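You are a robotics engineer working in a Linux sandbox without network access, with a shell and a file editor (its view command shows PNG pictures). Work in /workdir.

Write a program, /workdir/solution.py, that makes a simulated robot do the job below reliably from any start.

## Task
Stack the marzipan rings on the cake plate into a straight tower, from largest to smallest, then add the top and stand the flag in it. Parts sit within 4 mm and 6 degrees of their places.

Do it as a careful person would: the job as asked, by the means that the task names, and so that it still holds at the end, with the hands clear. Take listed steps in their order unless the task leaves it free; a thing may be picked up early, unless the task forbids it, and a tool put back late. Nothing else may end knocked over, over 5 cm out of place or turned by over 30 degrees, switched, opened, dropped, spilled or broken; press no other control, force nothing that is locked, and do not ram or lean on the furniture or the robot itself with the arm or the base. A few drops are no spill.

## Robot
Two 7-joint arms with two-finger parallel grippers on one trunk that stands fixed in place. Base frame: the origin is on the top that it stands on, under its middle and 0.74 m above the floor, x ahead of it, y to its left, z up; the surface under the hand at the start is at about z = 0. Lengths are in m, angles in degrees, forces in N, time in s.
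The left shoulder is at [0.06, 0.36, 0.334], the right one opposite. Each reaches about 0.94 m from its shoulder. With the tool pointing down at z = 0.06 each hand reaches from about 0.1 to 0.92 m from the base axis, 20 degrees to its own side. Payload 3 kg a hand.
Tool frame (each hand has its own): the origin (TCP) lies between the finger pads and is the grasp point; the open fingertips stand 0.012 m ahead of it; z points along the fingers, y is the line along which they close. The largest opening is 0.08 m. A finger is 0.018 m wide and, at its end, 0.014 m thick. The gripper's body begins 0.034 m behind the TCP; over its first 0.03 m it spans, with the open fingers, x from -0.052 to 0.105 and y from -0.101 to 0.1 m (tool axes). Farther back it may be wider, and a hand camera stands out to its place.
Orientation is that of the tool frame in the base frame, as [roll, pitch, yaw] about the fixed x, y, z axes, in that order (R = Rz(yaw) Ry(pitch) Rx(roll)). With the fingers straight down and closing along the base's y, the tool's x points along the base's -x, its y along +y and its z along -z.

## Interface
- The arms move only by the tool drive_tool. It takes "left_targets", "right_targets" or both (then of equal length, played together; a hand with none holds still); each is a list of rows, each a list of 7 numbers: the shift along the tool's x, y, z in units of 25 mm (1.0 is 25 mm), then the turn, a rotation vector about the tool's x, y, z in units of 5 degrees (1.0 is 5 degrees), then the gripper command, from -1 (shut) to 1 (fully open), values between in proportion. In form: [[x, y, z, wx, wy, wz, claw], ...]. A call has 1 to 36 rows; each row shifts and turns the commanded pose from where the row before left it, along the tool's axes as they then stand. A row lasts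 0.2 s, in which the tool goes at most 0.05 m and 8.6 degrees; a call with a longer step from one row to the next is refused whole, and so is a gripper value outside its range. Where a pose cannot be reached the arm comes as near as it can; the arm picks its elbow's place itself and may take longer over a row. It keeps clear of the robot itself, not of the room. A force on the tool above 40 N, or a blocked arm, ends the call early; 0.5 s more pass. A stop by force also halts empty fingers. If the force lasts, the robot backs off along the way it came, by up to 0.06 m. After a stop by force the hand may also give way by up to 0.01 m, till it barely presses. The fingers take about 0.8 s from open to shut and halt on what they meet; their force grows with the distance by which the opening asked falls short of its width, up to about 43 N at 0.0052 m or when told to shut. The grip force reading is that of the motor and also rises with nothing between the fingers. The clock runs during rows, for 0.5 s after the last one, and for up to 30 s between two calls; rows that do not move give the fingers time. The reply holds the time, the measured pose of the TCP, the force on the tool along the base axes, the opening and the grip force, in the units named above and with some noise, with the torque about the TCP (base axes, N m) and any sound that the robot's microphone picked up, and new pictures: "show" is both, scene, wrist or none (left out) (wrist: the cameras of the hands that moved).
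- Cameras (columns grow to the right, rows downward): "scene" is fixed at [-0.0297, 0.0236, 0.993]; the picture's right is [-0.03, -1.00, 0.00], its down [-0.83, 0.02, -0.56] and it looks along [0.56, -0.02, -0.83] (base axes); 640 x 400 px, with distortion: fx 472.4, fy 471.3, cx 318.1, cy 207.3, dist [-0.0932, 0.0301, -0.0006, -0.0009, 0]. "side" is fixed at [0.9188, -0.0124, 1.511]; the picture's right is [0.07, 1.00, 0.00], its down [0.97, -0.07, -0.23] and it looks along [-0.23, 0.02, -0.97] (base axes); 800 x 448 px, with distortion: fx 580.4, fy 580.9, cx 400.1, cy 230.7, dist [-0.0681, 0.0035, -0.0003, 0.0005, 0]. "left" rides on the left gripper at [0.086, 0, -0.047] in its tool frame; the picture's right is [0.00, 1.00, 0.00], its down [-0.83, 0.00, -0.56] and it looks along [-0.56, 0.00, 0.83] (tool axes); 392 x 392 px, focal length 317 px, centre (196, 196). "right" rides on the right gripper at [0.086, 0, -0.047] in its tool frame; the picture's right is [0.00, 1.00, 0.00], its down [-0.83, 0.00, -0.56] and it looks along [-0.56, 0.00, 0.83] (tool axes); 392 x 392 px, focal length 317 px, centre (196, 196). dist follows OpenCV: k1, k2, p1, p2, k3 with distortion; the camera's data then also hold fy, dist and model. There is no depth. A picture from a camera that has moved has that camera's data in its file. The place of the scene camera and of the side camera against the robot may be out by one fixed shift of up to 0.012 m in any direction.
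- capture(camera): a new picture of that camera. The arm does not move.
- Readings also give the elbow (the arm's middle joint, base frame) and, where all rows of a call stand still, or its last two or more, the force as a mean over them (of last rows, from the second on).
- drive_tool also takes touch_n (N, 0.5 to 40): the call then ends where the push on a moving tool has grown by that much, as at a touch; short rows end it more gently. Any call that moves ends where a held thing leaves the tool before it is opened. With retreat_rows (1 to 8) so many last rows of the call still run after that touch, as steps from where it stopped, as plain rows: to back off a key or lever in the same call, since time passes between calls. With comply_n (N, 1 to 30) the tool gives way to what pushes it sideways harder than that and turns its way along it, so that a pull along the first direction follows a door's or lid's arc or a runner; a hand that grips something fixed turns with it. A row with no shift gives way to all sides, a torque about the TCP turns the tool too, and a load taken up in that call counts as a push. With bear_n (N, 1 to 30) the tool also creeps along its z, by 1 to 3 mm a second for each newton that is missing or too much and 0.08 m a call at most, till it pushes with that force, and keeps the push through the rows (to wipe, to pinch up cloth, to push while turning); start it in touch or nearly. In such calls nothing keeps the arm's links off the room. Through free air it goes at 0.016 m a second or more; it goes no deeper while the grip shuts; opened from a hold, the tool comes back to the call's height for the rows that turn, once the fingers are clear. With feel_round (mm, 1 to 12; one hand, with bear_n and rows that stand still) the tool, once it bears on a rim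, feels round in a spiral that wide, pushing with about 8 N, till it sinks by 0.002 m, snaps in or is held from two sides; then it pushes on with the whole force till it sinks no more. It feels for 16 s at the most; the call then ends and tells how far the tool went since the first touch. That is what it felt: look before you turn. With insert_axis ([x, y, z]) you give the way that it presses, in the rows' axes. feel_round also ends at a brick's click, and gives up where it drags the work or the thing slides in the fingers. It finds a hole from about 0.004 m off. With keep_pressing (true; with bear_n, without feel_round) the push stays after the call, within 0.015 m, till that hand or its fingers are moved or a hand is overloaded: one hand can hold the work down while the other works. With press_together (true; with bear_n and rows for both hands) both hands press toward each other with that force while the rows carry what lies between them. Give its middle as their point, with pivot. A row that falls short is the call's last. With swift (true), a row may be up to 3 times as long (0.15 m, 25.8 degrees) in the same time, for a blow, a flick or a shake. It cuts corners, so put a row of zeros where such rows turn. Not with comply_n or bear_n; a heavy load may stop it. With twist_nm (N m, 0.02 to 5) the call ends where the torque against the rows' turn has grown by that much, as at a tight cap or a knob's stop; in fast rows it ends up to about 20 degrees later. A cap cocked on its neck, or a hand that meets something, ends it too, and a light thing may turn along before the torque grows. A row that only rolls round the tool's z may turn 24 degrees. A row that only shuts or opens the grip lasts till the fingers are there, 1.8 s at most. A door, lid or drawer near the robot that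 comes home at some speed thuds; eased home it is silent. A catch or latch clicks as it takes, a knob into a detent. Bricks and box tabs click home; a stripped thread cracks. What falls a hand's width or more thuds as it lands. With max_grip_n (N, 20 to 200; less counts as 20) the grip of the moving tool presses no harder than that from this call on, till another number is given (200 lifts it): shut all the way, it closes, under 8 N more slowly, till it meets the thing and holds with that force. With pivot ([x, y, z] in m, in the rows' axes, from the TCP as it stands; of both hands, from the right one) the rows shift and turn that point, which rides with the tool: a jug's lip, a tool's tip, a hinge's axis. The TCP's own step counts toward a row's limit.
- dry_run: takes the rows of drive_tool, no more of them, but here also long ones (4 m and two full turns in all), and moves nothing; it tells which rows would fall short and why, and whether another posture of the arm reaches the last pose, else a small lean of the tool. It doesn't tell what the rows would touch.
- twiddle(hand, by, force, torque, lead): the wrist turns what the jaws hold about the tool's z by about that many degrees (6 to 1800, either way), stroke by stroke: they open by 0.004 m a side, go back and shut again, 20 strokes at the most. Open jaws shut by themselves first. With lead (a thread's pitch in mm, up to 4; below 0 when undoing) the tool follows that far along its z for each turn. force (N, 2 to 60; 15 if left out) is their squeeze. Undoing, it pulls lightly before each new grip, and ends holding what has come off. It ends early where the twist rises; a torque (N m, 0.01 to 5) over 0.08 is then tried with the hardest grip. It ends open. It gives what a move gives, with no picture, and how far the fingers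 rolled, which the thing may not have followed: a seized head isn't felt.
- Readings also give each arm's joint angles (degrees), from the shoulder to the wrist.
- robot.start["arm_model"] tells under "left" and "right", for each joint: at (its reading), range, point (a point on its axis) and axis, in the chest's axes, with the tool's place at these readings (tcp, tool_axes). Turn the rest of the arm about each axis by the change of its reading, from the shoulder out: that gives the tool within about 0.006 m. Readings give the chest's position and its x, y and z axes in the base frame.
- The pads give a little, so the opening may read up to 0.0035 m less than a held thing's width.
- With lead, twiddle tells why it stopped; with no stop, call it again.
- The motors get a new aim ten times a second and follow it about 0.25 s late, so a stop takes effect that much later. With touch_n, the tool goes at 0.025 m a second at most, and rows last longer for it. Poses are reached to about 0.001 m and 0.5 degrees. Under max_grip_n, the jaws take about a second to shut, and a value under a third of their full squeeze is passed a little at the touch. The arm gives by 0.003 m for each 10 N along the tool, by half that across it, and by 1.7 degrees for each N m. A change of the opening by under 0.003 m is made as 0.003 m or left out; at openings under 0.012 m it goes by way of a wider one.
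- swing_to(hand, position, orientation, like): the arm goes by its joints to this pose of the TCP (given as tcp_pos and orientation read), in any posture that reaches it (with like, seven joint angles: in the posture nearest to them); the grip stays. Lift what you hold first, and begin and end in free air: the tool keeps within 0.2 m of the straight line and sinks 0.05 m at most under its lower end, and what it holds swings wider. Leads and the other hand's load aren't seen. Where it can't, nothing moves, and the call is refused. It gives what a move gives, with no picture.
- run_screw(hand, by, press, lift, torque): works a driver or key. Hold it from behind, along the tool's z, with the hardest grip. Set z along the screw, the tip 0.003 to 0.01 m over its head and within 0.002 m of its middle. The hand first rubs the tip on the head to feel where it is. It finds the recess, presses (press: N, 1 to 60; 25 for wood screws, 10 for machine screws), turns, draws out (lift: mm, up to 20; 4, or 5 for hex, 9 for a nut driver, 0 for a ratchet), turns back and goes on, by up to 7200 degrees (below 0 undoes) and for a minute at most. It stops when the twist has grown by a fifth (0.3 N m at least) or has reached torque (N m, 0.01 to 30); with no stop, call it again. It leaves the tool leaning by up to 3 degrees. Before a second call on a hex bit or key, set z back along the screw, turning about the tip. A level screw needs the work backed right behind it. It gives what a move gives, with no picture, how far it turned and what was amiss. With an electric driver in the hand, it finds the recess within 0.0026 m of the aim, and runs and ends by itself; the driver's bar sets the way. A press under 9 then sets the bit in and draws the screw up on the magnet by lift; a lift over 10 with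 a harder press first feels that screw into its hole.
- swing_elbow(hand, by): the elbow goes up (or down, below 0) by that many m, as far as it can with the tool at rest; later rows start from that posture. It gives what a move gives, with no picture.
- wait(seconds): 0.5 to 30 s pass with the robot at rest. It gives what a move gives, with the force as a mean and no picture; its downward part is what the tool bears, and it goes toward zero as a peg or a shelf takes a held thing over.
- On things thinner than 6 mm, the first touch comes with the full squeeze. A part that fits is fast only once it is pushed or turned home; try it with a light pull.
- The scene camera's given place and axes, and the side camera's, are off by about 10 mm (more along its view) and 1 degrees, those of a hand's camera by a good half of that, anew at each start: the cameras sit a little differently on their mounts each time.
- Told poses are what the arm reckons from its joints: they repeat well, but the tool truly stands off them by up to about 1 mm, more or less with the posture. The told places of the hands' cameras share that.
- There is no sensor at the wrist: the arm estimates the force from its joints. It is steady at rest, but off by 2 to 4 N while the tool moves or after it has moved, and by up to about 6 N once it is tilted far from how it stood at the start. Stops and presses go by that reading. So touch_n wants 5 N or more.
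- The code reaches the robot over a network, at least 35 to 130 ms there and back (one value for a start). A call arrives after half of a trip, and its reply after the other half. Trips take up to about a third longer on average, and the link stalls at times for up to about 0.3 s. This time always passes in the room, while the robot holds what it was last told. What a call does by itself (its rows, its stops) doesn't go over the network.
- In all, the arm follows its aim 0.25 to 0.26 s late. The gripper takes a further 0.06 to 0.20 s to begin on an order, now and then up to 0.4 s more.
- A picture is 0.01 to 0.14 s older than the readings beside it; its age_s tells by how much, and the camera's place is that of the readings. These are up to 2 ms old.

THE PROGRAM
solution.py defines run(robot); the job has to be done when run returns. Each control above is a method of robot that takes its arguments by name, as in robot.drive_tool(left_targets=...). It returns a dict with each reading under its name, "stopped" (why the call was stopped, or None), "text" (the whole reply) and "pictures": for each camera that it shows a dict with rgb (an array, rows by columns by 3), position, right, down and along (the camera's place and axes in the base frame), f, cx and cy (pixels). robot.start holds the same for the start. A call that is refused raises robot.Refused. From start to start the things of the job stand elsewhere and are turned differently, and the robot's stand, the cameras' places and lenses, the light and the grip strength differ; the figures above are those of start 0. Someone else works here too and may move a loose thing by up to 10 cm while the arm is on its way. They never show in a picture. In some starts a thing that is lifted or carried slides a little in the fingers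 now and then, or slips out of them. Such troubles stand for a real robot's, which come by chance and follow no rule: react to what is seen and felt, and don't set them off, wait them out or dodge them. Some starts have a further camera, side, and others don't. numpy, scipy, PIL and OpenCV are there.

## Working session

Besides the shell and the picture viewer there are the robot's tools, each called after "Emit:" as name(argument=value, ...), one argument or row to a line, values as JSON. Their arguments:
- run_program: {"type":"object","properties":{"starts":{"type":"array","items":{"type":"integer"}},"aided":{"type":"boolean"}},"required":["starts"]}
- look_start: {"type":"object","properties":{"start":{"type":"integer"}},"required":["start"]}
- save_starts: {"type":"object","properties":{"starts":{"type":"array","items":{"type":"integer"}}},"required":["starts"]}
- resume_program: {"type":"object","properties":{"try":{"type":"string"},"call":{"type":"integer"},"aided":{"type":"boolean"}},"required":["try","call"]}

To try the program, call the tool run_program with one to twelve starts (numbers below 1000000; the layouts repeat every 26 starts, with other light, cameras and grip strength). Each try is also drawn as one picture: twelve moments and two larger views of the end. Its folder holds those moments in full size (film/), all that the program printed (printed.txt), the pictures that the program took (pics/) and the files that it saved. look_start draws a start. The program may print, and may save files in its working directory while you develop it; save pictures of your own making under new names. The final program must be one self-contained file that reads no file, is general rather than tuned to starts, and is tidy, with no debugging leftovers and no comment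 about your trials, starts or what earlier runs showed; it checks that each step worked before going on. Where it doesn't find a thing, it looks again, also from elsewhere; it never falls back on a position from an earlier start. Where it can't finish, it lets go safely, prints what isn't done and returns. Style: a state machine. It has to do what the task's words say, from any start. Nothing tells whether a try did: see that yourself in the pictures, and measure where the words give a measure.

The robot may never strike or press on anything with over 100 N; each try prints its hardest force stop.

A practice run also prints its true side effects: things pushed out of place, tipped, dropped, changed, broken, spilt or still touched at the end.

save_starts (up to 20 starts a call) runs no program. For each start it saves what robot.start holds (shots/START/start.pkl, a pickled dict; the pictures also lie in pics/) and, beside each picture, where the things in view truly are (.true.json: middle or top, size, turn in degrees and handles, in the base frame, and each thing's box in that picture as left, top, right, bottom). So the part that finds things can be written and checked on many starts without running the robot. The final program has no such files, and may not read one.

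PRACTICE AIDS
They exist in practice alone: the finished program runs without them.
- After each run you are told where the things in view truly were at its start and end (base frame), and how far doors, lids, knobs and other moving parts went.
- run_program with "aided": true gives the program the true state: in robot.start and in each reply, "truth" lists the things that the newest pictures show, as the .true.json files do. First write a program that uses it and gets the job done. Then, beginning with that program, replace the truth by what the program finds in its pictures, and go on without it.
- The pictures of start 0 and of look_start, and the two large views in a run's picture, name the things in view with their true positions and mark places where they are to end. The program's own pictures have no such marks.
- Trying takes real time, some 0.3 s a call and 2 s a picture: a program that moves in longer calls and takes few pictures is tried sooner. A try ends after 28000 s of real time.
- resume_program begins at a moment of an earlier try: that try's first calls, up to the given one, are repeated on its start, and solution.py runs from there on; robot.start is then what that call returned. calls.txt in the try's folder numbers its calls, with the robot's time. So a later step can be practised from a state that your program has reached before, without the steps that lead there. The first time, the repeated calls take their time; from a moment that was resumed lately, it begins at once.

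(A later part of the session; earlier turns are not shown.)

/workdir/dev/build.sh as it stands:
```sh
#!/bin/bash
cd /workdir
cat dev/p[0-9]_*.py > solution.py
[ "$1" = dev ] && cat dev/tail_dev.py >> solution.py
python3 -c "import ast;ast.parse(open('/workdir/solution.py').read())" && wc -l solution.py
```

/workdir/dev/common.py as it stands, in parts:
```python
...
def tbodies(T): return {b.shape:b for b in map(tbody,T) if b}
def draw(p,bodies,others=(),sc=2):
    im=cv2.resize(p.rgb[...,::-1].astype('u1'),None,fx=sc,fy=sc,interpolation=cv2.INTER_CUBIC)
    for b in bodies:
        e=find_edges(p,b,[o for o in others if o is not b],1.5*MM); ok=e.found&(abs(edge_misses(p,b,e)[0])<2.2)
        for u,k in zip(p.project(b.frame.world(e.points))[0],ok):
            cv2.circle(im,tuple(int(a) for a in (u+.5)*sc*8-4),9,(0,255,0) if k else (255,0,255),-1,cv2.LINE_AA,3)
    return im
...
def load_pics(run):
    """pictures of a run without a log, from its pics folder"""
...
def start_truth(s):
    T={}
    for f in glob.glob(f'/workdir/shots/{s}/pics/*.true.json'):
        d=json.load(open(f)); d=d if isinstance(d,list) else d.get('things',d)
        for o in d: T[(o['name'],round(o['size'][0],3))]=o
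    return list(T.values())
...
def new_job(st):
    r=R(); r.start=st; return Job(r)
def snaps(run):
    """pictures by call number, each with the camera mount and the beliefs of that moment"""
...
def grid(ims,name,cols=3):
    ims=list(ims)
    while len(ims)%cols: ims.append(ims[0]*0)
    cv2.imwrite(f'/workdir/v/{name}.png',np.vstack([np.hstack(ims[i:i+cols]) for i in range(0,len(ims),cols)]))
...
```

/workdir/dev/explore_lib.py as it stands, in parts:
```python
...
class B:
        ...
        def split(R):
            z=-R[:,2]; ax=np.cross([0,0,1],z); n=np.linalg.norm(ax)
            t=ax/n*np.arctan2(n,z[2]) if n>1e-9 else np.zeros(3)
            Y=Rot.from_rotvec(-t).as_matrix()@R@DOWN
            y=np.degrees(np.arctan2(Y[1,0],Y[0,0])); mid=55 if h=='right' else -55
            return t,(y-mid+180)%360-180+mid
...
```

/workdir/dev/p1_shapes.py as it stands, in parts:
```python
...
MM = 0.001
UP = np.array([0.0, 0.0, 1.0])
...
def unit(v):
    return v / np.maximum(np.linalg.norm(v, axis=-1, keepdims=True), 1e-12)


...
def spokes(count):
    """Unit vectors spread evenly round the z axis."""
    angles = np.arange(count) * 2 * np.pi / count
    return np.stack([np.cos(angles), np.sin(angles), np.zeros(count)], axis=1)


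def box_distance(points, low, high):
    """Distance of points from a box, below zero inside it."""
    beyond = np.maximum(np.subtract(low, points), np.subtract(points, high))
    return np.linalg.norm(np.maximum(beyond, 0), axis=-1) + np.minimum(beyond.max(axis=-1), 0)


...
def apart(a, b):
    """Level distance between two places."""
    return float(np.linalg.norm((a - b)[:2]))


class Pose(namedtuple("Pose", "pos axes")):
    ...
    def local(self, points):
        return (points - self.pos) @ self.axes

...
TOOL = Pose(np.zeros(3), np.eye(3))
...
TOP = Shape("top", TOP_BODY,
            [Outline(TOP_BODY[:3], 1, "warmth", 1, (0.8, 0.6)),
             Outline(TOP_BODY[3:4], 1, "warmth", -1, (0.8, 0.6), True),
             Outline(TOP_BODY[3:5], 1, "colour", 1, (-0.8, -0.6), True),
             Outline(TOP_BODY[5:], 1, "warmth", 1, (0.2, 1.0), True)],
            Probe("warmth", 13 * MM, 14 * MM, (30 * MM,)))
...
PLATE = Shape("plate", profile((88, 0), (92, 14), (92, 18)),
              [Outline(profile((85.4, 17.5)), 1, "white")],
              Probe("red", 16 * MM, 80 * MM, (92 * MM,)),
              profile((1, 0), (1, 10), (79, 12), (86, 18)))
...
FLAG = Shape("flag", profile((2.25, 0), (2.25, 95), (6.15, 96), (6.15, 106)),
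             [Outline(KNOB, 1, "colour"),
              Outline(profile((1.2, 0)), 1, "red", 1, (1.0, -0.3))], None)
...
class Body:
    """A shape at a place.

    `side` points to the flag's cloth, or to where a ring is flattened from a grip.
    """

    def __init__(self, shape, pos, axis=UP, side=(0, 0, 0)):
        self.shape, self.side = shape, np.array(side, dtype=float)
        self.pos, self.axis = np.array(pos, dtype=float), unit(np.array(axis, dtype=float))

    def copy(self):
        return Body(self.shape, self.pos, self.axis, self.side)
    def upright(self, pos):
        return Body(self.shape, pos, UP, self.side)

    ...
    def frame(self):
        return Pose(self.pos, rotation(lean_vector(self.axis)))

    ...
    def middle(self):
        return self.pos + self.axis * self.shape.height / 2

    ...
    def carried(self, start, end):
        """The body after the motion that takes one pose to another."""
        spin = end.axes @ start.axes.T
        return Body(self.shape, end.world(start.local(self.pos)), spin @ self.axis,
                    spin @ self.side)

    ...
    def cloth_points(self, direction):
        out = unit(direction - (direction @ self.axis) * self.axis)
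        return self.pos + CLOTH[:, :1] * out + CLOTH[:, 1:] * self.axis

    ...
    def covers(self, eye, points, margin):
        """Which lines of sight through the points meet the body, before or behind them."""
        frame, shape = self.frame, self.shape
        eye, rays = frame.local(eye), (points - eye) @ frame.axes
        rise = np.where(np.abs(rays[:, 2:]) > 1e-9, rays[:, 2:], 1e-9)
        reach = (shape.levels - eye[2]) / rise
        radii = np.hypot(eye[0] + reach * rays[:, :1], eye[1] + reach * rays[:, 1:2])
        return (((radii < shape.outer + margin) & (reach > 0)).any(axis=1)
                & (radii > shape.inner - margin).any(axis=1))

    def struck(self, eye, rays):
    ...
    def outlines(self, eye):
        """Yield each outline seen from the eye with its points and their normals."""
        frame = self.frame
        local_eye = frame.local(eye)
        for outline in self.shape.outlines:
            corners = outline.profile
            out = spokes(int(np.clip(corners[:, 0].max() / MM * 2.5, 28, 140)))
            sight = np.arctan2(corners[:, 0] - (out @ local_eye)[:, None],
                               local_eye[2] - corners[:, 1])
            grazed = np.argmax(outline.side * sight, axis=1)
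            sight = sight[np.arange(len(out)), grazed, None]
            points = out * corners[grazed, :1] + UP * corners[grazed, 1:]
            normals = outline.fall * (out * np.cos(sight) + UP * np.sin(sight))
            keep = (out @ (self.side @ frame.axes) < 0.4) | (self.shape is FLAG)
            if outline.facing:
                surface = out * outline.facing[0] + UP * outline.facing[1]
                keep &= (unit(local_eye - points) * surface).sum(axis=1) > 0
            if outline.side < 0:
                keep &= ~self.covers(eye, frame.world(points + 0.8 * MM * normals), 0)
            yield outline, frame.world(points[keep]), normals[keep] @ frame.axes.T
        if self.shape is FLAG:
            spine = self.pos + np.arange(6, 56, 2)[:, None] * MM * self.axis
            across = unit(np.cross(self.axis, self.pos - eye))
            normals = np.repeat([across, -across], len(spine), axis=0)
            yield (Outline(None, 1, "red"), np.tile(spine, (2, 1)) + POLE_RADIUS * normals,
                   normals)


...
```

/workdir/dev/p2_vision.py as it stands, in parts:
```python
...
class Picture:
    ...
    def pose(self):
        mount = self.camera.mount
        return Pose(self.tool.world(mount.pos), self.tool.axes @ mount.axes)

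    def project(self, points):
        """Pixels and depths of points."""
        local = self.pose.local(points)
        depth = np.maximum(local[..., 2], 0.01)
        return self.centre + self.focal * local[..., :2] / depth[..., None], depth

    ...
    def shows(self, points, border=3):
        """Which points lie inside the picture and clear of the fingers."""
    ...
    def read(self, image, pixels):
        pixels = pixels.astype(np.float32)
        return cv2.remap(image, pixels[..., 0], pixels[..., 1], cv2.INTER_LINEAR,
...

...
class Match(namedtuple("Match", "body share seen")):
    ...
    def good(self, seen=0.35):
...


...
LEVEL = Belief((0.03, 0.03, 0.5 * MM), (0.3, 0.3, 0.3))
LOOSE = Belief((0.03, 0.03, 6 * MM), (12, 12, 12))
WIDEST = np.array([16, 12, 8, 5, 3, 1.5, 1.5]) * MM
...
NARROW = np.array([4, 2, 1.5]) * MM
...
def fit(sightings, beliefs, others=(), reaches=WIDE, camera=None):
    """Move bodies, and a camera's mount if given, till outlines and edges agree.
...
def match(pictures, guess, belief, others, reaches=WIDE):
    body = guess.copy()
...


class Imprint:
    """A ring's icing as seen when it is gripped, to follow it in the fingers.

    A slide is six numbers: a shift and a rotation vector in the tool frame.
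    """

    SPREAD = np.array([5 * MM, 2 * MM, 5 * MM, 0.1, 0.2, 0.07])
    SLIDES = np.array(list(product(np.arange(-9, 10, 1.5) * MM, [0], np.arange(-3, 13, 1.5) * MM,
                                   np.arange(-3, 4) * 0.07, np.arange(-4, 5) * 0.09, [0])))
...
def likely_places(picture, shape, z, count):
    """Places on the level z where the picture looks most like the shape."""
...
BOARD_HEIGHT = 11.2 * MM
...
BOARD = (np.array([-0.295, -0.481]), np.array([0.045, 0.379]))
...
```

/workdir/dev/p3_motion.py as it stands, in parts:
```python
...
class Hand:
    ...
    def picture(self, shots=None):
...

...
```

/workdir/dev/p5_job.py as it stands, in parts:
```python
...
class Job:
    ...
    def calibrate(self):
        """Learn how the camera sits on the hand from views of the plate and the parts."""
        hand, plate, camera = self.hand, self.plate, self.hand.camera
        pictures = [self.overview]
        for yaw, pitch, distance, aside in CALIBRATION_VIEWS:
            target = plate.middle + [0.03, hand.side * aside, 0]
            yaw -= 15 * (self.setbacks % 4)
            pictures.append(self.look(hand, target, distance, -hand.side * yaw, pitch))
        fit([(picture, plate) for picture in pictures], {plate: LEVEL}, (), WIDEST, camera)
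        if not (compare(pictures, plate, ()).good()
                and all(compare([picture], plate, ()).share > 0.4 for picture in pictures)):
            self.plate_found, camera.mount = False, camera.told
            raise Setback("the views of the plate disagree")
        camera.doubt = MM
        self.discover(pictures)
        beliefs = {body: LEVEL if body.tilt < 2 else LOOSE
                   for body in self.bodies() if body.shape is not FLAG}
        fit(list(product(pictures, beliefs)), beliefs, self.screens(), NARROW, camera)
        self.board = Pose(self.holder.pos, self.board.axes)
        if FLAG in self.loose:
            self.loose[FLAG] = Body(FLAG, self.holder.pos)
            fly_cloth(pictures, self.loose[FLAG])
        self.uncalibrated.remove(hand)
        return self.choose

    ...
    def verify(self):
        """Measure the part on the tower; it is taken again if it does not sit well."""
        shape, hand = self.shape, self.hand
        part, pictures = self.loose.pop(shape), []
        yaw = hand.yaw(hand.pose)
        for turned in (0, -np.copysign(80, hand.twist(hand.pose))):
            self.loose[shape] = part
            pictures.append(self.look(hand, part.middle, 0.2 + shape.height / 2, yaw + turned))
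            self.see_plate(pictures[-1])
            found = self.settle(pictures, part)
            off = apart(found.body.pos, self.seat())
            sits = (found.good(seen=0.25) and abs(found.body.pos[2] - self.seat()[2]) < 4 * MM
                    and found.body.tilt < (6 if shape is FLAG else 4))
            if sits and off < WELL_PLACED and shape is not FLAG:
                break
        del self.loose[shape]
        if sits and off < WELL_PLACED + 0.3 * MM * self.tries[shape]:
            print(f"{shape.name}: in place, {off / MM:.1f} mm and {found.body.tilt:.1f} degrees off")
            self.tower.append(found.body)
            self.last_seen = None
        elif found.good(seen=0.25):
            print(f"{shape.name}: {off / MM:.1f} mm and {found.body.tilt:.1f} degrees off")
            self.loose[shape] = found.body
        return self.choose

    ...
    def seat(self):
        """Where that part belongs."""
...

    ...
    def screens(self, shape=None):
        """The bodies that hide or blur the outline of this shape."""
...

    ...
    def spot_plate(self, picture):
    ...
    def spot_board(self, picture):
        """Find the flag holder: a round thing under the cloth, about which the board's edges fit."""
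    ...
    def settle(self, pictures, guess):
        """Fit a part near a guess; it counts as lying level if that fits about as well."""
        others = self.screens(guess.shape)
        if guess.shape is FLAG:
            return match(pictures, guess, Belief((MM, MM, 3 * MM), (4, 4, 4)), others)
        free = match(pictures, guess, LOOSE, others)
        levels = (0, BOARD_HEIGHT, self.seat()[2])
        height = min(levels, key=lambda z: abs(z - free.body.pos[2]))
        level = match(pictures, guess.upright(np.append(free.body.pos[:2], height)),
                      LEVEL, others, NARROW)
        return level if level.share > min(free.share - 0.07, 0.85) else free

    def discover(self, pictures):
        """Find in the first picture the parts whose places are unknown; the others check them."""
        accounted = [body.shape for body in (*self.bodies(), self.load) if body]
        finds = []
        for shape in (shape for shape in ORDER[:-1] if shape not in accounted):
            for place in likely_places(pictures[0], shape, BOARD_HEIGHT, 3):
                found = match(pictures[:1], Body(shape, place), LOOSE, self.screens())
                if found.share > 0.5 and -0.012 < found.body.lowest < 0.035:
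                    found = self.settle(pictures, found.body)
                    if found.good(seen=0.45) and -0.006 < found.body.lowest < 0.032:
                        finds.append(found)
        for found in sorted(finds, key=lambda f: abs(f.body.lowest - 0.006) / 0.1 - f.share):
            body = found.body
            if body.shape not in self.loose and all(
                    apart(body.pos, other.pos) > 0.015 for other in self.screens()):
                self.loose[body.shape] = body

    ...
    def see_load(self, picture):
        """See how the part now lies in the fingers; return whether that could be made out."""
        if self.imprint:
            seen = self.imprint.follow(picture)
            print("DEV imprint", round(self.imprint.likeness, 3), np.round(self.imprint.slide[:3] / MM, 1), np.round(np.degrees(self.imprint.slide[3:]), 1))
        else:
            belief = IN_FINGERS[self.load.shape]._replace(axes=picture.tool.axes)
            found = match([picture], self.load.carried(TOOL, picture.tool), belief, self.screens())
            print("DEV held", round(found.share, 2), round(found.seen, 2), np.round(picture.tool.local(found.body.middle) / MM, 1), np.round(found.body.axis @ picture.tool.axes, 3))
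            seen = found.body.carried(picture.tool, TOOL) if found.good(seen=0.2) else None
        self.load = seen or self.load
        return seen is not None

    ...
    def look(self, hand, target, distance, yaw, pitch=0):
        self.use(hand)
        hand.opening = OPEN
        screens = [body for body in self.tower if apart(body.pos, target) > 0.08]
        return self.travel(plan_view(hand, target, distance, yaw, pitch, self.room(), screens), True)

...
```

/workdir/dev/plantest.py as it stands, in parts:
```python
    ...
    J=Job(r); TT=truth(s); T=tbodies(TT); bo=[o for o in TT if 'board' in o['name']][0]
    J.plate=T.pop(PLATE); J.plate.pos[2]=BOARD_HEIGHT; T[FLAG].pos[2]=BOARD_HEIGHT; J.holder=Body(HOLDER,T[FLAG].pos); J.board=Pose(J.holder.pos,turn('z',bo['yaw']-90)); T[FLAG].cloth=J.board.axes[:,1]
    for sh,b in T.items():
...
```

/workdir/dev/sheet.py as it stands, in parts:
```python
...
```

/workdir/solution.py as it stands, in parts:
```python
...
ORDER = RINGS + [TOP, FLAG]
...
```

View /workdir/v/a.png

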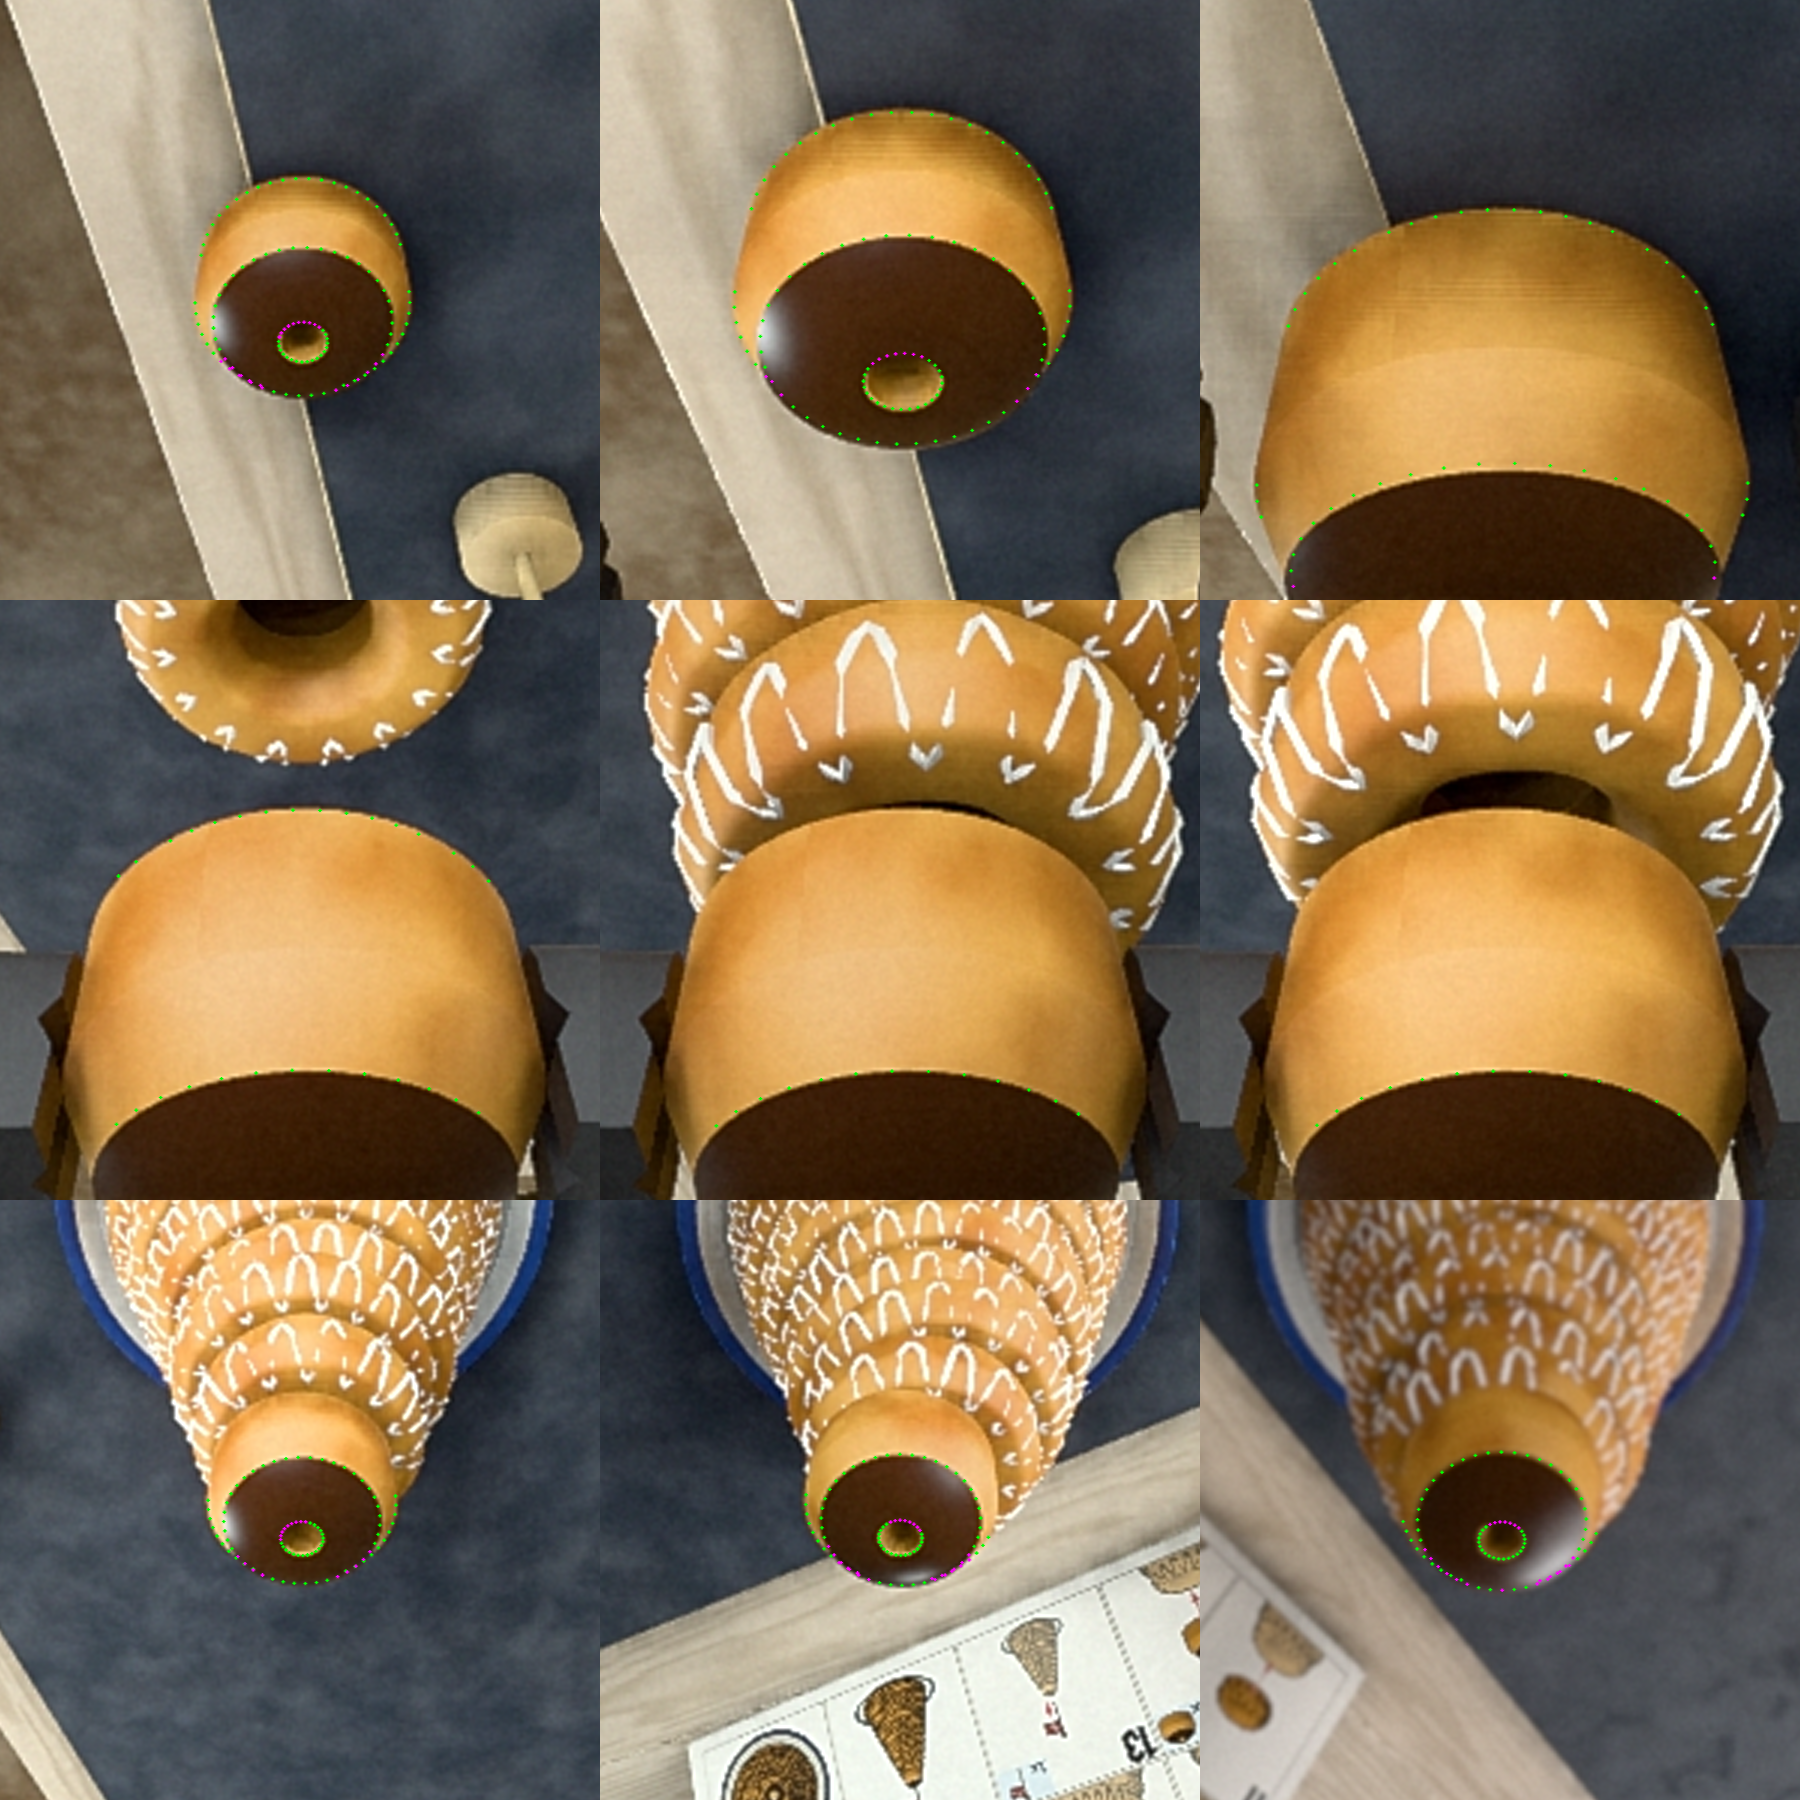

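```bash
cd /workdir/dev; cat > sub.py <<'E'
def sub(f,pairs):
    f='/workdir/dev/'+f
    s=open(f).read()
    for a,b in pairs:
        assert s.count(a)==1,(f,a,s.count(a))
        s=s.replace(a,b)
    open(f,'w').write(s)
E
python3 - <<'E'
from sub import sub
sub('p1_shapes.py',[
('(-0.8, -0.6), True)','(-0.75, -0.66), True)'),
('1, (0.2, 1.0), True)','1, (-1, 0), True)'),
('(out @ (self.side @ frame.axes) < 0.4)','(out @ (self.side @ frame.axes) > -0.3)'),
("`side` points to the flag's cloth, or to where a ring is flattened from a grip.","`side` points to the flag's cloth, or to where a ring has been gripped: that leaves\n    its opposite side a little out of round."),
])
sub('p5_job.py',[('seen = found.body.carried(picture.tool, TOOL) if found.good(seen=0.2) else None','seen = found.body.carried(picture.tool, TOOL) if found.good(seen=0.1) else None')])
E
sed -i 's/T\[FLAG\].cloth/T[FLAG].side/' plantest.py
python3 /tmp/a.py
cat > /tmp/b.py <<'E'
exec(open('/workdir/dev/common.py').read())
st,cams,P=load_pics('011_start1'); print([(p.n,p.hand) for p in P])
E
python3 /tmp/b.py; grep -v "^   \[" ../runs/011_start1/printed.txt | cut -c1-150 | tail -12
```

```text
152 [675.   -31.    10.25] [674.83 -30.86  10.34] 0.84 1.0 free [674.74 -31.17  11.11] 0.4211435686302296 0.826530612244898
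153 [675.   -31.    10.25] [674.65 -30.48  10.62] 0.93 1.0 free [674.56 -31.07  11.47] 0.09213648405407057 0.9333333333333333
154 [675.   -31.    10.25] [674.81 -30.42  10.57] 0.96 0.6 free [674.68 -31.13  10.53] 1.9006774782759384 0.96
159 held [-0.58  0.18  1.07] [-0.01  0.   -1.  ] true [-0.87 -0.48  1.9 ] 1.0 0.35
160 held [-0.73  0.11  0.94] [ 0.  0. -1.] true [-0.45 -0.26  1.99] 1.0 0.15
161 held [-0.73  0.11  0.94] [ 0.  0. -1.] true [-0.67 -0.08  2.33] 1.0 0.15
165 [470.     3.   191.25] [469.72   3.83 191.31] 0.86 0.76 free [469.6    2.51 192.65] 1.0105121013036618 0.8571428571428571
166 [470.     3.   191.25] [469.2    3.16 191.29] 0.73 0.72 free [470.66   2.34 192.76] 1.5488803927933943 0.7727272727272727
168 [470.     3.   191.25] [469.82   2.79 191.32] 0.78 0.7 free [470.83   4.07 193.13] 1.1550548470294253 0.8153846153846154
67 right true [514.   -5.   56.5] level [513.3   -5.24  56.11] 0.84 0.51 free [514.36  -1.34  50.53] 3.7976523794713164 0.9259259259259259
68 right true [514.   -5.   56.5] level [513.38  -4.88  56.06] 0.93 0.53 free [509.17  -3.05  54.65] 4.930109644034778 0.975609756097561
69 right true [514.   -5.   56.5] level [513.24  -5.36  56.12] 0.84 0.51 free [513.26  -0.35  49.58] 4.413279693394309 0.9390243902439024
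70 right true [514.   -5.   56.5] level [512.96  -5.91  56.13] 0.96 0.35 free [513.95  -5.52  55.81] 1.4129543211816638 0.9636363636363636
72 right true [514.   -5.   56.5] level [513.22  -5.41  56.1 ] 0.9 0.51 free [515.15  -3.06  51.88] 2.925374986042915 0.9629629629629629
73 right true [514.   -5.   56.5] level [513.3   -4.99  55.97] 0.9 0.25 free [514.81  -5.97  58.48] 2.069402397073197 0.85
[(2, 'left'), (3, 'left'), (5, 'left'), (6, 'left'), (8, 'left'), (10, 'left'), (12, 'left'), (13, 'left'), (15, 'left'), (16, 'left'), (20, 'right'), (21, 'right'), (22, 'right'), (24, 'right'), (25, 'right'), (27, 'right'), (29, 'right'), (71, 'left'), (72, 'left'), (111, 'right'), (112, 'right'), (161, 'left'), (162, 'left'), (206, 'right'), (207, 'right'), (258, 'left'), (259, 'left'), (310, 'right'), (311, 'right'), (346, 'left'), (347, 'left'), (383, 'right'), (384, 'right'), (419, 'left'), (421, 'left'), (454, 'left'), (456, 'left'), (457, 'left'), (459, 'right'), (461, 'left'), (463, 'left'), (464, 'left'), (465, 'left'), (467, 'right'), (468, 'right'), (469, 'right'), (470, 'right'), (473, 'left'), (474, 'left'), (476, 'right'), (478, 'left'), (479, 'left'), (480, 'left'), (481, 'left'), (484, 'right'), (485, 'right'), (486, 'right'), (487, 'right')]
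145 mm ring: the views of the plate disagree
top: it is no longer where it was
Not done: top, flag
the top was not found
```

```bash
cd /workdir/dev; cat > /tmp/b.py <<'E'
exec(open('/workdir/dev/common.py').read())
st,cams,P=load_pics('011_start1'); T=tbodies(start_truth(1))
for h in ('left','right'):
    P5=[p for p in P if p.hand==h][:5]; cam=cams[h]
    plate=Body(PLATE,np.append(T[PLATE].pos[:2],BOARD_HEIGHT)); fit([(p,plate) for p in P5],{plate:LEVEL},(),WIDEST,cam); cam.doubt=MM
ims=[]
for p in P:
    if p.n<454 and p.n>30: continue
    if not p.shows(T[TOP].middle[None],25)[0]: continue
    pl=likely_places(p,TOP,BOARD_HEIGHT,3); d=[round(apart(x,T[TOP].pos)*1000) for x in pl]
    g=Body(TOP,pl[int(np.argmin(d))]) if d and min(d)<20 else T[TOP]
    f=match([p],g,LOOSE,[]); print(p.n,p.hand,d,f.body.pos*1000,round(f.body.tilt),round(f.share,2),round(f.seen,2),round(f.body.lowest*1000,1))
    im=draw(p,[f.body],sc=4); c=(p.project(f.body.middle)[0]*4).astype(int); c=np.clip(c,150,1568-150); ims.append(im[c[1]-150:c[1]+150,c[0]-150:c[0]+150])
grid(ims,'a',6); print(T[TOP].pos)
# level share of tilted rings
for run in ('007_start0','009_start0','009_start1'):
  try: Q=snaps(run)
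  except Exception as e: print(run,e); continue
  for n,p in Q.items():
    if p.tag.startswith('inspect/travel'):
        sh=[s for s in ORDER if p.tag.endswith(' '+s.name)][0]; t=tbodies(p.truth).get(sh)
        if t is None or t.ttilt<3: continue
        p1=Q[max(k for k in Q if k<n)]; o=[x for s,x in p.after.items() if s not in(PLATE,sh)]
        for pics in ([p1],[p1,p]):
            f=match(pics,p.before[sh],LOOSE,o)
            print(run,n,sh.name,t.ttilt,len(pics),round(f.share,2),[round(match(pics,Body(sh,np.append(f.body.pos[:2],z)),LEVEL,o,NARROW).share,2) for z in(0,BOARD_HEIGHT)])
E
python3 /tmp/b.py
```

```text
2 left [202, 14, 429] [728.98 -35.97  10.73] 10 0.14 1.0 7.2
3 left [108, 199, 14] [720.94 -35.03   9.71] 8 0.33 1.0 6.6
5 left [113, 253, 20] [738.69 -46.12   4.73] 31 0.75 0.95 -6.2
10 left [201, 13, 427] [739.81 -44.68   8.57] 13 0.37 0.77 3.7
12 left [16, 110, 200] [719.76 -35.22  10.11] 7 0.3 1.0 7.4
13 left [110, 253, 21] [737.8  -46.04   5.03] 32 0.74 0.95 -5.9
20 right [103, 15, 312] [726.64 -54.08  11.15] 10 0.19 0.82 7.5
21 right [12, 118, 233] [725.15 -49.27   9.75] 12 0.33 1.0 5.4
454 left [201, 110, 312] [743.25 -49.63   6.66] 8 0.38 1.0 3.9
457 left [201, 13, 427] [730.77 -34.59  11.02] 11 0.16 0.96 7.1
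459 right [103, 314, 418] [736.12 -42.15   6.57] 20 0.85 0.58 -0.5
461 left [200, 106, 393] [736.82 -42.63   7.99] 22 0.73 1.0 0.2
467 right [104, 8, 242] [737.49 -42.99  12.83] 5 0.46 1.0 10.9
474 left [202, 429, 13] [730.79 -35.34  10.91] 12 0.18 0.91 6.6
476 right [103, 313, 14] [725.64 -55.22  10.92] 6 0.15 0.85 8.7
478 left [200, 107, 394] [737.06 -42.6    8.05] 22 0.73 1.0 0.3
484 right [104, 6, 242] [737.08 -42.71  11.65] 5 0.45 1.0 9.8
[ 0.74 -0.04  0.01]
007_start0 16 145 mm ring 8 1 0.9 [np.float64(0.42), np.float64(0.69)]
007_start0 16 145 mm ring 8 2 0.89 [np.float64(0.43), np.float64(0.46)]
007_start0 40 125 mm ring 9 1 0.88 [np.float64(0.43), np.float64(0.41)]
007_start0 40 125 mm ring 9 2 0.91 [np.float64(0.34), np.float64(0.42)]
007_start0 53 115 mm ring 9 1 0.96 [np.float64(0.47), np.float64(0.77)]
007_start0 53 115 mm ring 9 2 0.96 [np.float64(0.45), np.float64(0.74)]
007_start0 61 115 mm ring 7 1 0.98 [np.float64(0.6), np.float64(0.62)]
007_start0 61 115 mm ring 7 2 0.98 [np.float64(0.56), np.float64(0.49)]
007_start0 85 95 mm ring 11 1 0.93 [np.float64(0.34), np.float64(0.54)]
007_start0 85 95 mm ring 11 2 0.93 [np.float64(0.29), np.float64(0.45)]
009_start0 14 145 mm ring 8 1 0.92 [np.float64(0.42), np.float64(0.69)]
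009_start0 14 145 mm ring 8 2 0.89 [np.float64(0.43), np.float64(0.46)]
009_start1 20 145 mm ring 8 1 0.89 [np.float64(0.4), np.float64(0.34)]
009_start1 20 145 mm ring 8 2 0.86 [np.float64(0.43), np.float64(0.29)]
```

View /workdir/v/a.png

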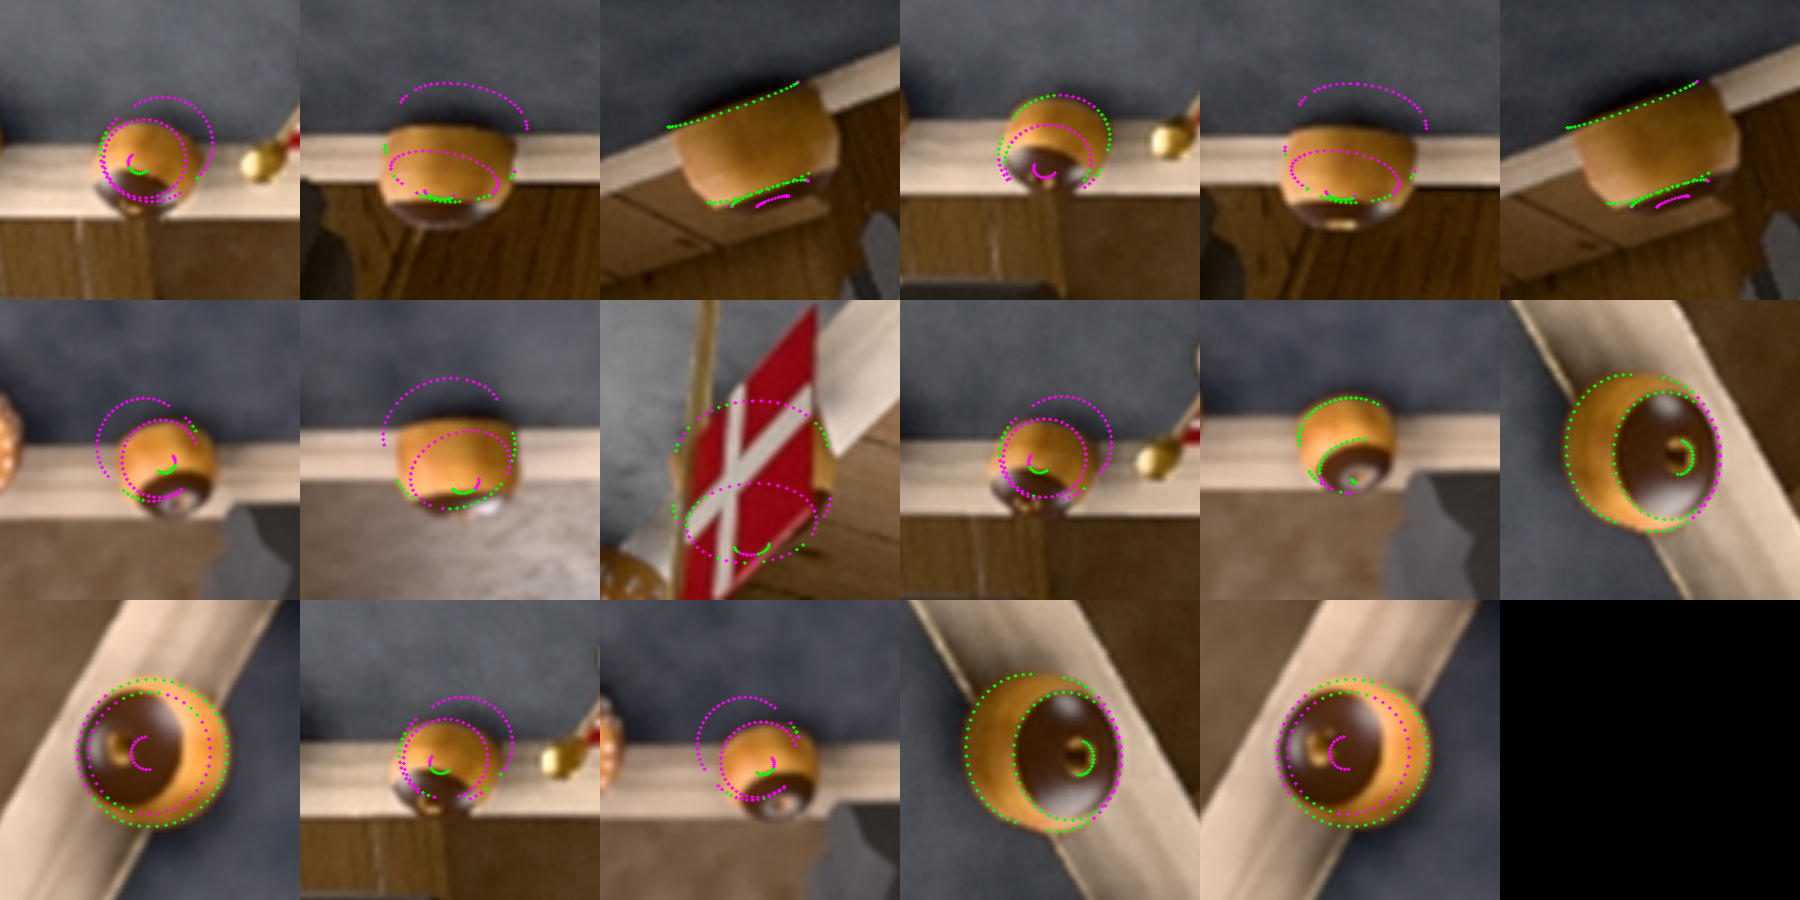

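```bash
cd /workdir/dev; python3 - <<'E'
from sub import sub
sub('p1_shapes.py',[
('''        return (((radii < shape.outer + margin) & (reach > 0)).any(axis=1)
                & (radii > shape.inner - margin).any(axis=1))
''','''        hits = (((radii < shape.outer + margin) & (reach > 0)).any(axis=1)
                & (radii > shape.inner - margin).any(axis=1))
        if shape is FLAG:
            cloth = frame.local(self.cloth_points(self.side)) - eye
            misses = np.linalg.norm(np.cross(unit(rays)[:, None], cloth), axis=-1)
            hits |= misses.min(axis=1) < margin + 3 * MM
        return hits
'''),
])
sub('p2_vision.py',[
('''class Imprint:''','''def match_loose(pictures, guess, others):
    """Fit a part that may lean.  A small one leans far, so it gets further starts."""
    shape = guess.shape
    found = [match(pictures, guess, LOOSE, others)]
    if found[0].share < 0.8 and shape.radius < 0.035:
        for out in spokes(6):
            axis = unit(UP + out * BOARD_HEIGHT / (1.2 * shape.radius))
            start = Body(shape, guess.middle - axis * shape.height / 2 - 4 * MM * UP, axis)
            found.append(match(pictures, start, LOOSE, others, WIDEST[1:]))
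    return max(found, key=lambda one: one.share * (one.seen > 0.25))


class Imprint:'''),
])
sub('p5_job.py',[
('''        free = match(pictures, guess, LOOSE, others)
        levels = (0, BOARD_HEIGHT, self.seat()[2])
        height = min(levels, key=lambda z: abs(z - free.body.pos[2]))
        level = match(pictures, guess.upright(np.append(free.body.pos[:2], height)),
                      LEVEL, others, NARROW)
        return level if level.share > min(free.share - 0.07, 0.85) else free''',
'''        free = match_loose(pictures, guess, others)
        place = free.body.pos
        sight = place - pictures[-1].pose.pos
        level = max((match(pictures, guess.upright(place + sight * (z - place[2]) / sight[2]),
                           LEVEL, others, NARROW)
                     for z in (0, BOARD_HEIGHT, self.seat()[2]) if abs(z - place[2]) < 0.01),
                    key=lambda found: found.share, default=free)
        overhang = box_distance(self.board.local(place)[:2], *BOARD)
        supported = not -8 * MM < overhang < guess.shape.radius + 8 * MM
        return level if level.share > min(free.share - 0.07, 0.7 if supported else 1) else free'''),
('found = match(pictures[:1], Body(shape, place), LOOSE, self.screens())','found = match_loose(pictures[:1], Body(shape, place), self.screens())'),
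('''        screens = [body for body in self.tower if apart(body.pos, target) > 0.08]
''','''        screens = [body for body in self.screens(self.shape)
                   if body.middle[2] > target[2] + 0.02 and apart(body.pos, target) > 0.02]
'''),
('part, pictures = self.loose.pop(shape), []','part, pictures = self.loose[shape], []'),
('''            self.loose[shape] = part
            pictures.append(''','''            pictures.append('''),
])
E
cat > /tmp/b.py <<'E'
exec(open('/workdir/dev/common.py').read())
import io,contextlib
for run in sys.argv[1:]:
    s=int(run.split('start')[1]); st,cams,P=load_pics(run); TT=start_truth(s); T=tbodies(TT)
    J=new_job(st); t0=time.process_time()
    for hand in J.hands:
        hand.camera=cams[hand.name]; P5=[p for p in P if p.hand==hand.name][:5]
        if len(P5)<5: continue
        J.hand=hand; it=iter(P5[1:]); J.look=lambda *a,**k: next(it)
        if not J.plate_found: J.spot_plate(P5[0])
        if not J.board: J.spot_board(P5[0])
        if not J.board or not J.plate_found: print(run,'no board/plate',J.plate_found); break
        J.overview=P5[0]
        try: J.calibrate()
        except Setback as e: print(run,hand.name,e)
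    bad=[]
    for sh in ORDER[:-1]:
        b=J.loose.get(sh); t=T.get(sh)
        if t is None: bad.append(f'{sh.name}:notruth'); continue
        c=t.pos+UP*sh.height/2
        if b is None: bad.append(f'{sh.name}: MISSING {c[:2]} t{t.ttilt}')
        elif np.linalg.norm(b.middle-c)>.004 or abs(b.tilt-t.ttilt)>4: bad.append(f'{sh.name}: {np.round((b.middle-c)*1000)} {b.tilt:.0f}/{t.ttilt}')
    print(run,f'{time.process_time()-t0:.1f}s','tilted',[(sh.name[:3],t.ttilt) for sh,t in T.items() if t.ttilt>4],bad)
E
python3 /tmp/b.py 009_start0 009_start9 012_start{2,3,4,8,13,17}
```

```text
009_start0 20.5s tilted [('145', 8), ('125', 9), ('115', 9), ('95 ', 11)] ['115 mm ring: [-2.  3. -4.] 9/9', '95 mm ring: [ 3.  3. -6.] 10/11']
009_start9 17.5s tilted [] ['115 mm ring: [  0.   3. -11.] 0/0', '95 mm ring: [ 14.  -6. -11.] 0/0']
012_start2 18.3s tilted [('115', 10)] ['125 mm ring: [  1.  -3. -11.] 0/0', '95 mm ring: [-6. -2. -0.] 0/0']
012_start3 15.0s tilted [] ['145 mm ring: [  0.  -2. -10.] 1/0']
012_start4 18.3s tilted [('125', 10), ('115', 11), ('65 ', 20)] ['125 mm ring: [ 2. -2. -3.] 10/10', '115 mm ring: [ 0.  2. -3.] 10/11']
012_start8 11.8s tilted [('145', 7)] ['115 mm ring: [ -2.   2. -11.] 0/0']
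012_start13 20.6s tilted [] ['95 mm ring: [  2.   2. -11.] 0/0', '85 mm ring: [-26. 600.  29.] 28/0']
012_start17 15.3s tilted [] ['115 mm ring: [  0.   4. -11.] 0/0', '95 mm ring: [-4. -2. -0.] 0/0']
```

```bash
cd /workdir/dev; python3 - <<'E'
from sub import sub
sub('p5_job.py',[
('''        place = free.body.pos
        sight = place - pictures[-1].pose.pos
        level = max((match(pictures, guess.upright(place + sight * (z - place[2]) / sight[2]),
                           LEVEL, others, NARROW)
                     for z in (0, BOARD_HEIGHT, self.seat()[2]) if abs(z - place[2]) < 0.01),
                    key=lambda found: found.share, default=free)
        overhang = box_distance(self.board.local(place)[:2], *BOARD)
        supported = not -8 * MM < overhang < guess.shape.radius + 8 * MM
        return level if level.share > min(free.share - 0.07, 0.7 if supported else 1) else free''',
'''        place, radius = free.body.pos, guess.shape.radius
        overhang = box_distance(self.board.local(place)[:2], *BOARD)
        height = BOARD_HEIGHT if overhang < radius / 2 else 0
        if apart(place, self.seat()) < 0.025:
            height = self.seat()[2]
        sight = place - pictures[-1].pose.pos
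        level = match(pictures, guess.upright(place + sight * (height - place[2]) / sight[2]),
                      LEVEL, others, NARROW)
        on_edge = -8 * MM < overhang < radius + 8 * MM
        return level if level.share > min(free.share - 0.07, 1 if on_edge else 0.7) else free'''),
])
E
python3 /tmp/b.py 009_start0 009_start9 012_start{2,3} & python3 /tmp/b.py  012_start{4,8,13,17}; wait
```

```text
009_start0 19.8s tilted [('145', 8), ('125', 9), ('115', 9), ('95 ', 11)] ['115 mm ring: [-2.  3. -4.] 9/9', '95 mm ring: [ 3.  3. -6.] 10/11']
009_start9 14.8s tilted [] []
012_start2 16.8s tilted [('115', 10)] ['125 mm ring: [ 1. -2. -9.] 2/0', '95 mm ring: [-6. -2. -0.] 0/0']
012_start3 12.0s tilted [] []
012_start4 22.3s tilted [('125', 10), ('115', 11), ('65 ', 20)] ['125 mm ring: [ 2. -2. -3.] 10/10', '115 mm ring: [ 0.  2. -3.] 10/11']
012_start8 17.0s tilted [('145', 7)] []
012_start13 13.4s tilted [] []
012_start17 13.8s tilted [] ['95 mm ring: [-4. -2. -0.] 0/0']
```

```bash
cd /workdir/dev; python3 plantest.py 2>&1 | tail -3 | cut -c1-200; ./build.sh dev
```

```text
23: | r-2 c47 113 | l2 c28 112 | r3 c46 112 | l5 c44 T11 112 | r-3 c29 112 | l-1 c36 112 | r2 c43 112 | l1 c29 112 | r2 c46 112 | l-2 c46 112 | l25 c2 p15 r2 122 | l-19 c28 113 8.3s
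24: | r-2 c48 112 | l2 c30 112 | r2 c46 112 | l-69 c16 p-21 r2 T8 113 | r2 c29 112 | l-2 c40 T13 112 | r-0 c46 112 | l-1 c19 112 | r1 c28 112 | l-1 c27 112 | l28 c10 p21 r2 122 | l-18 c27 113 7.8s
25: | r11 c27 113 | l2 c29 112 | r-2 c39 112 | l1 c37 112 | r2 c29 112 | l-1 c46 112 | r-0 c42 112 | l2 c33 112 | r-3 c32 112 | l-4 c16 112 | l-8 c15 112 | r13 c28 113 6.0s
1477 solution.py
```

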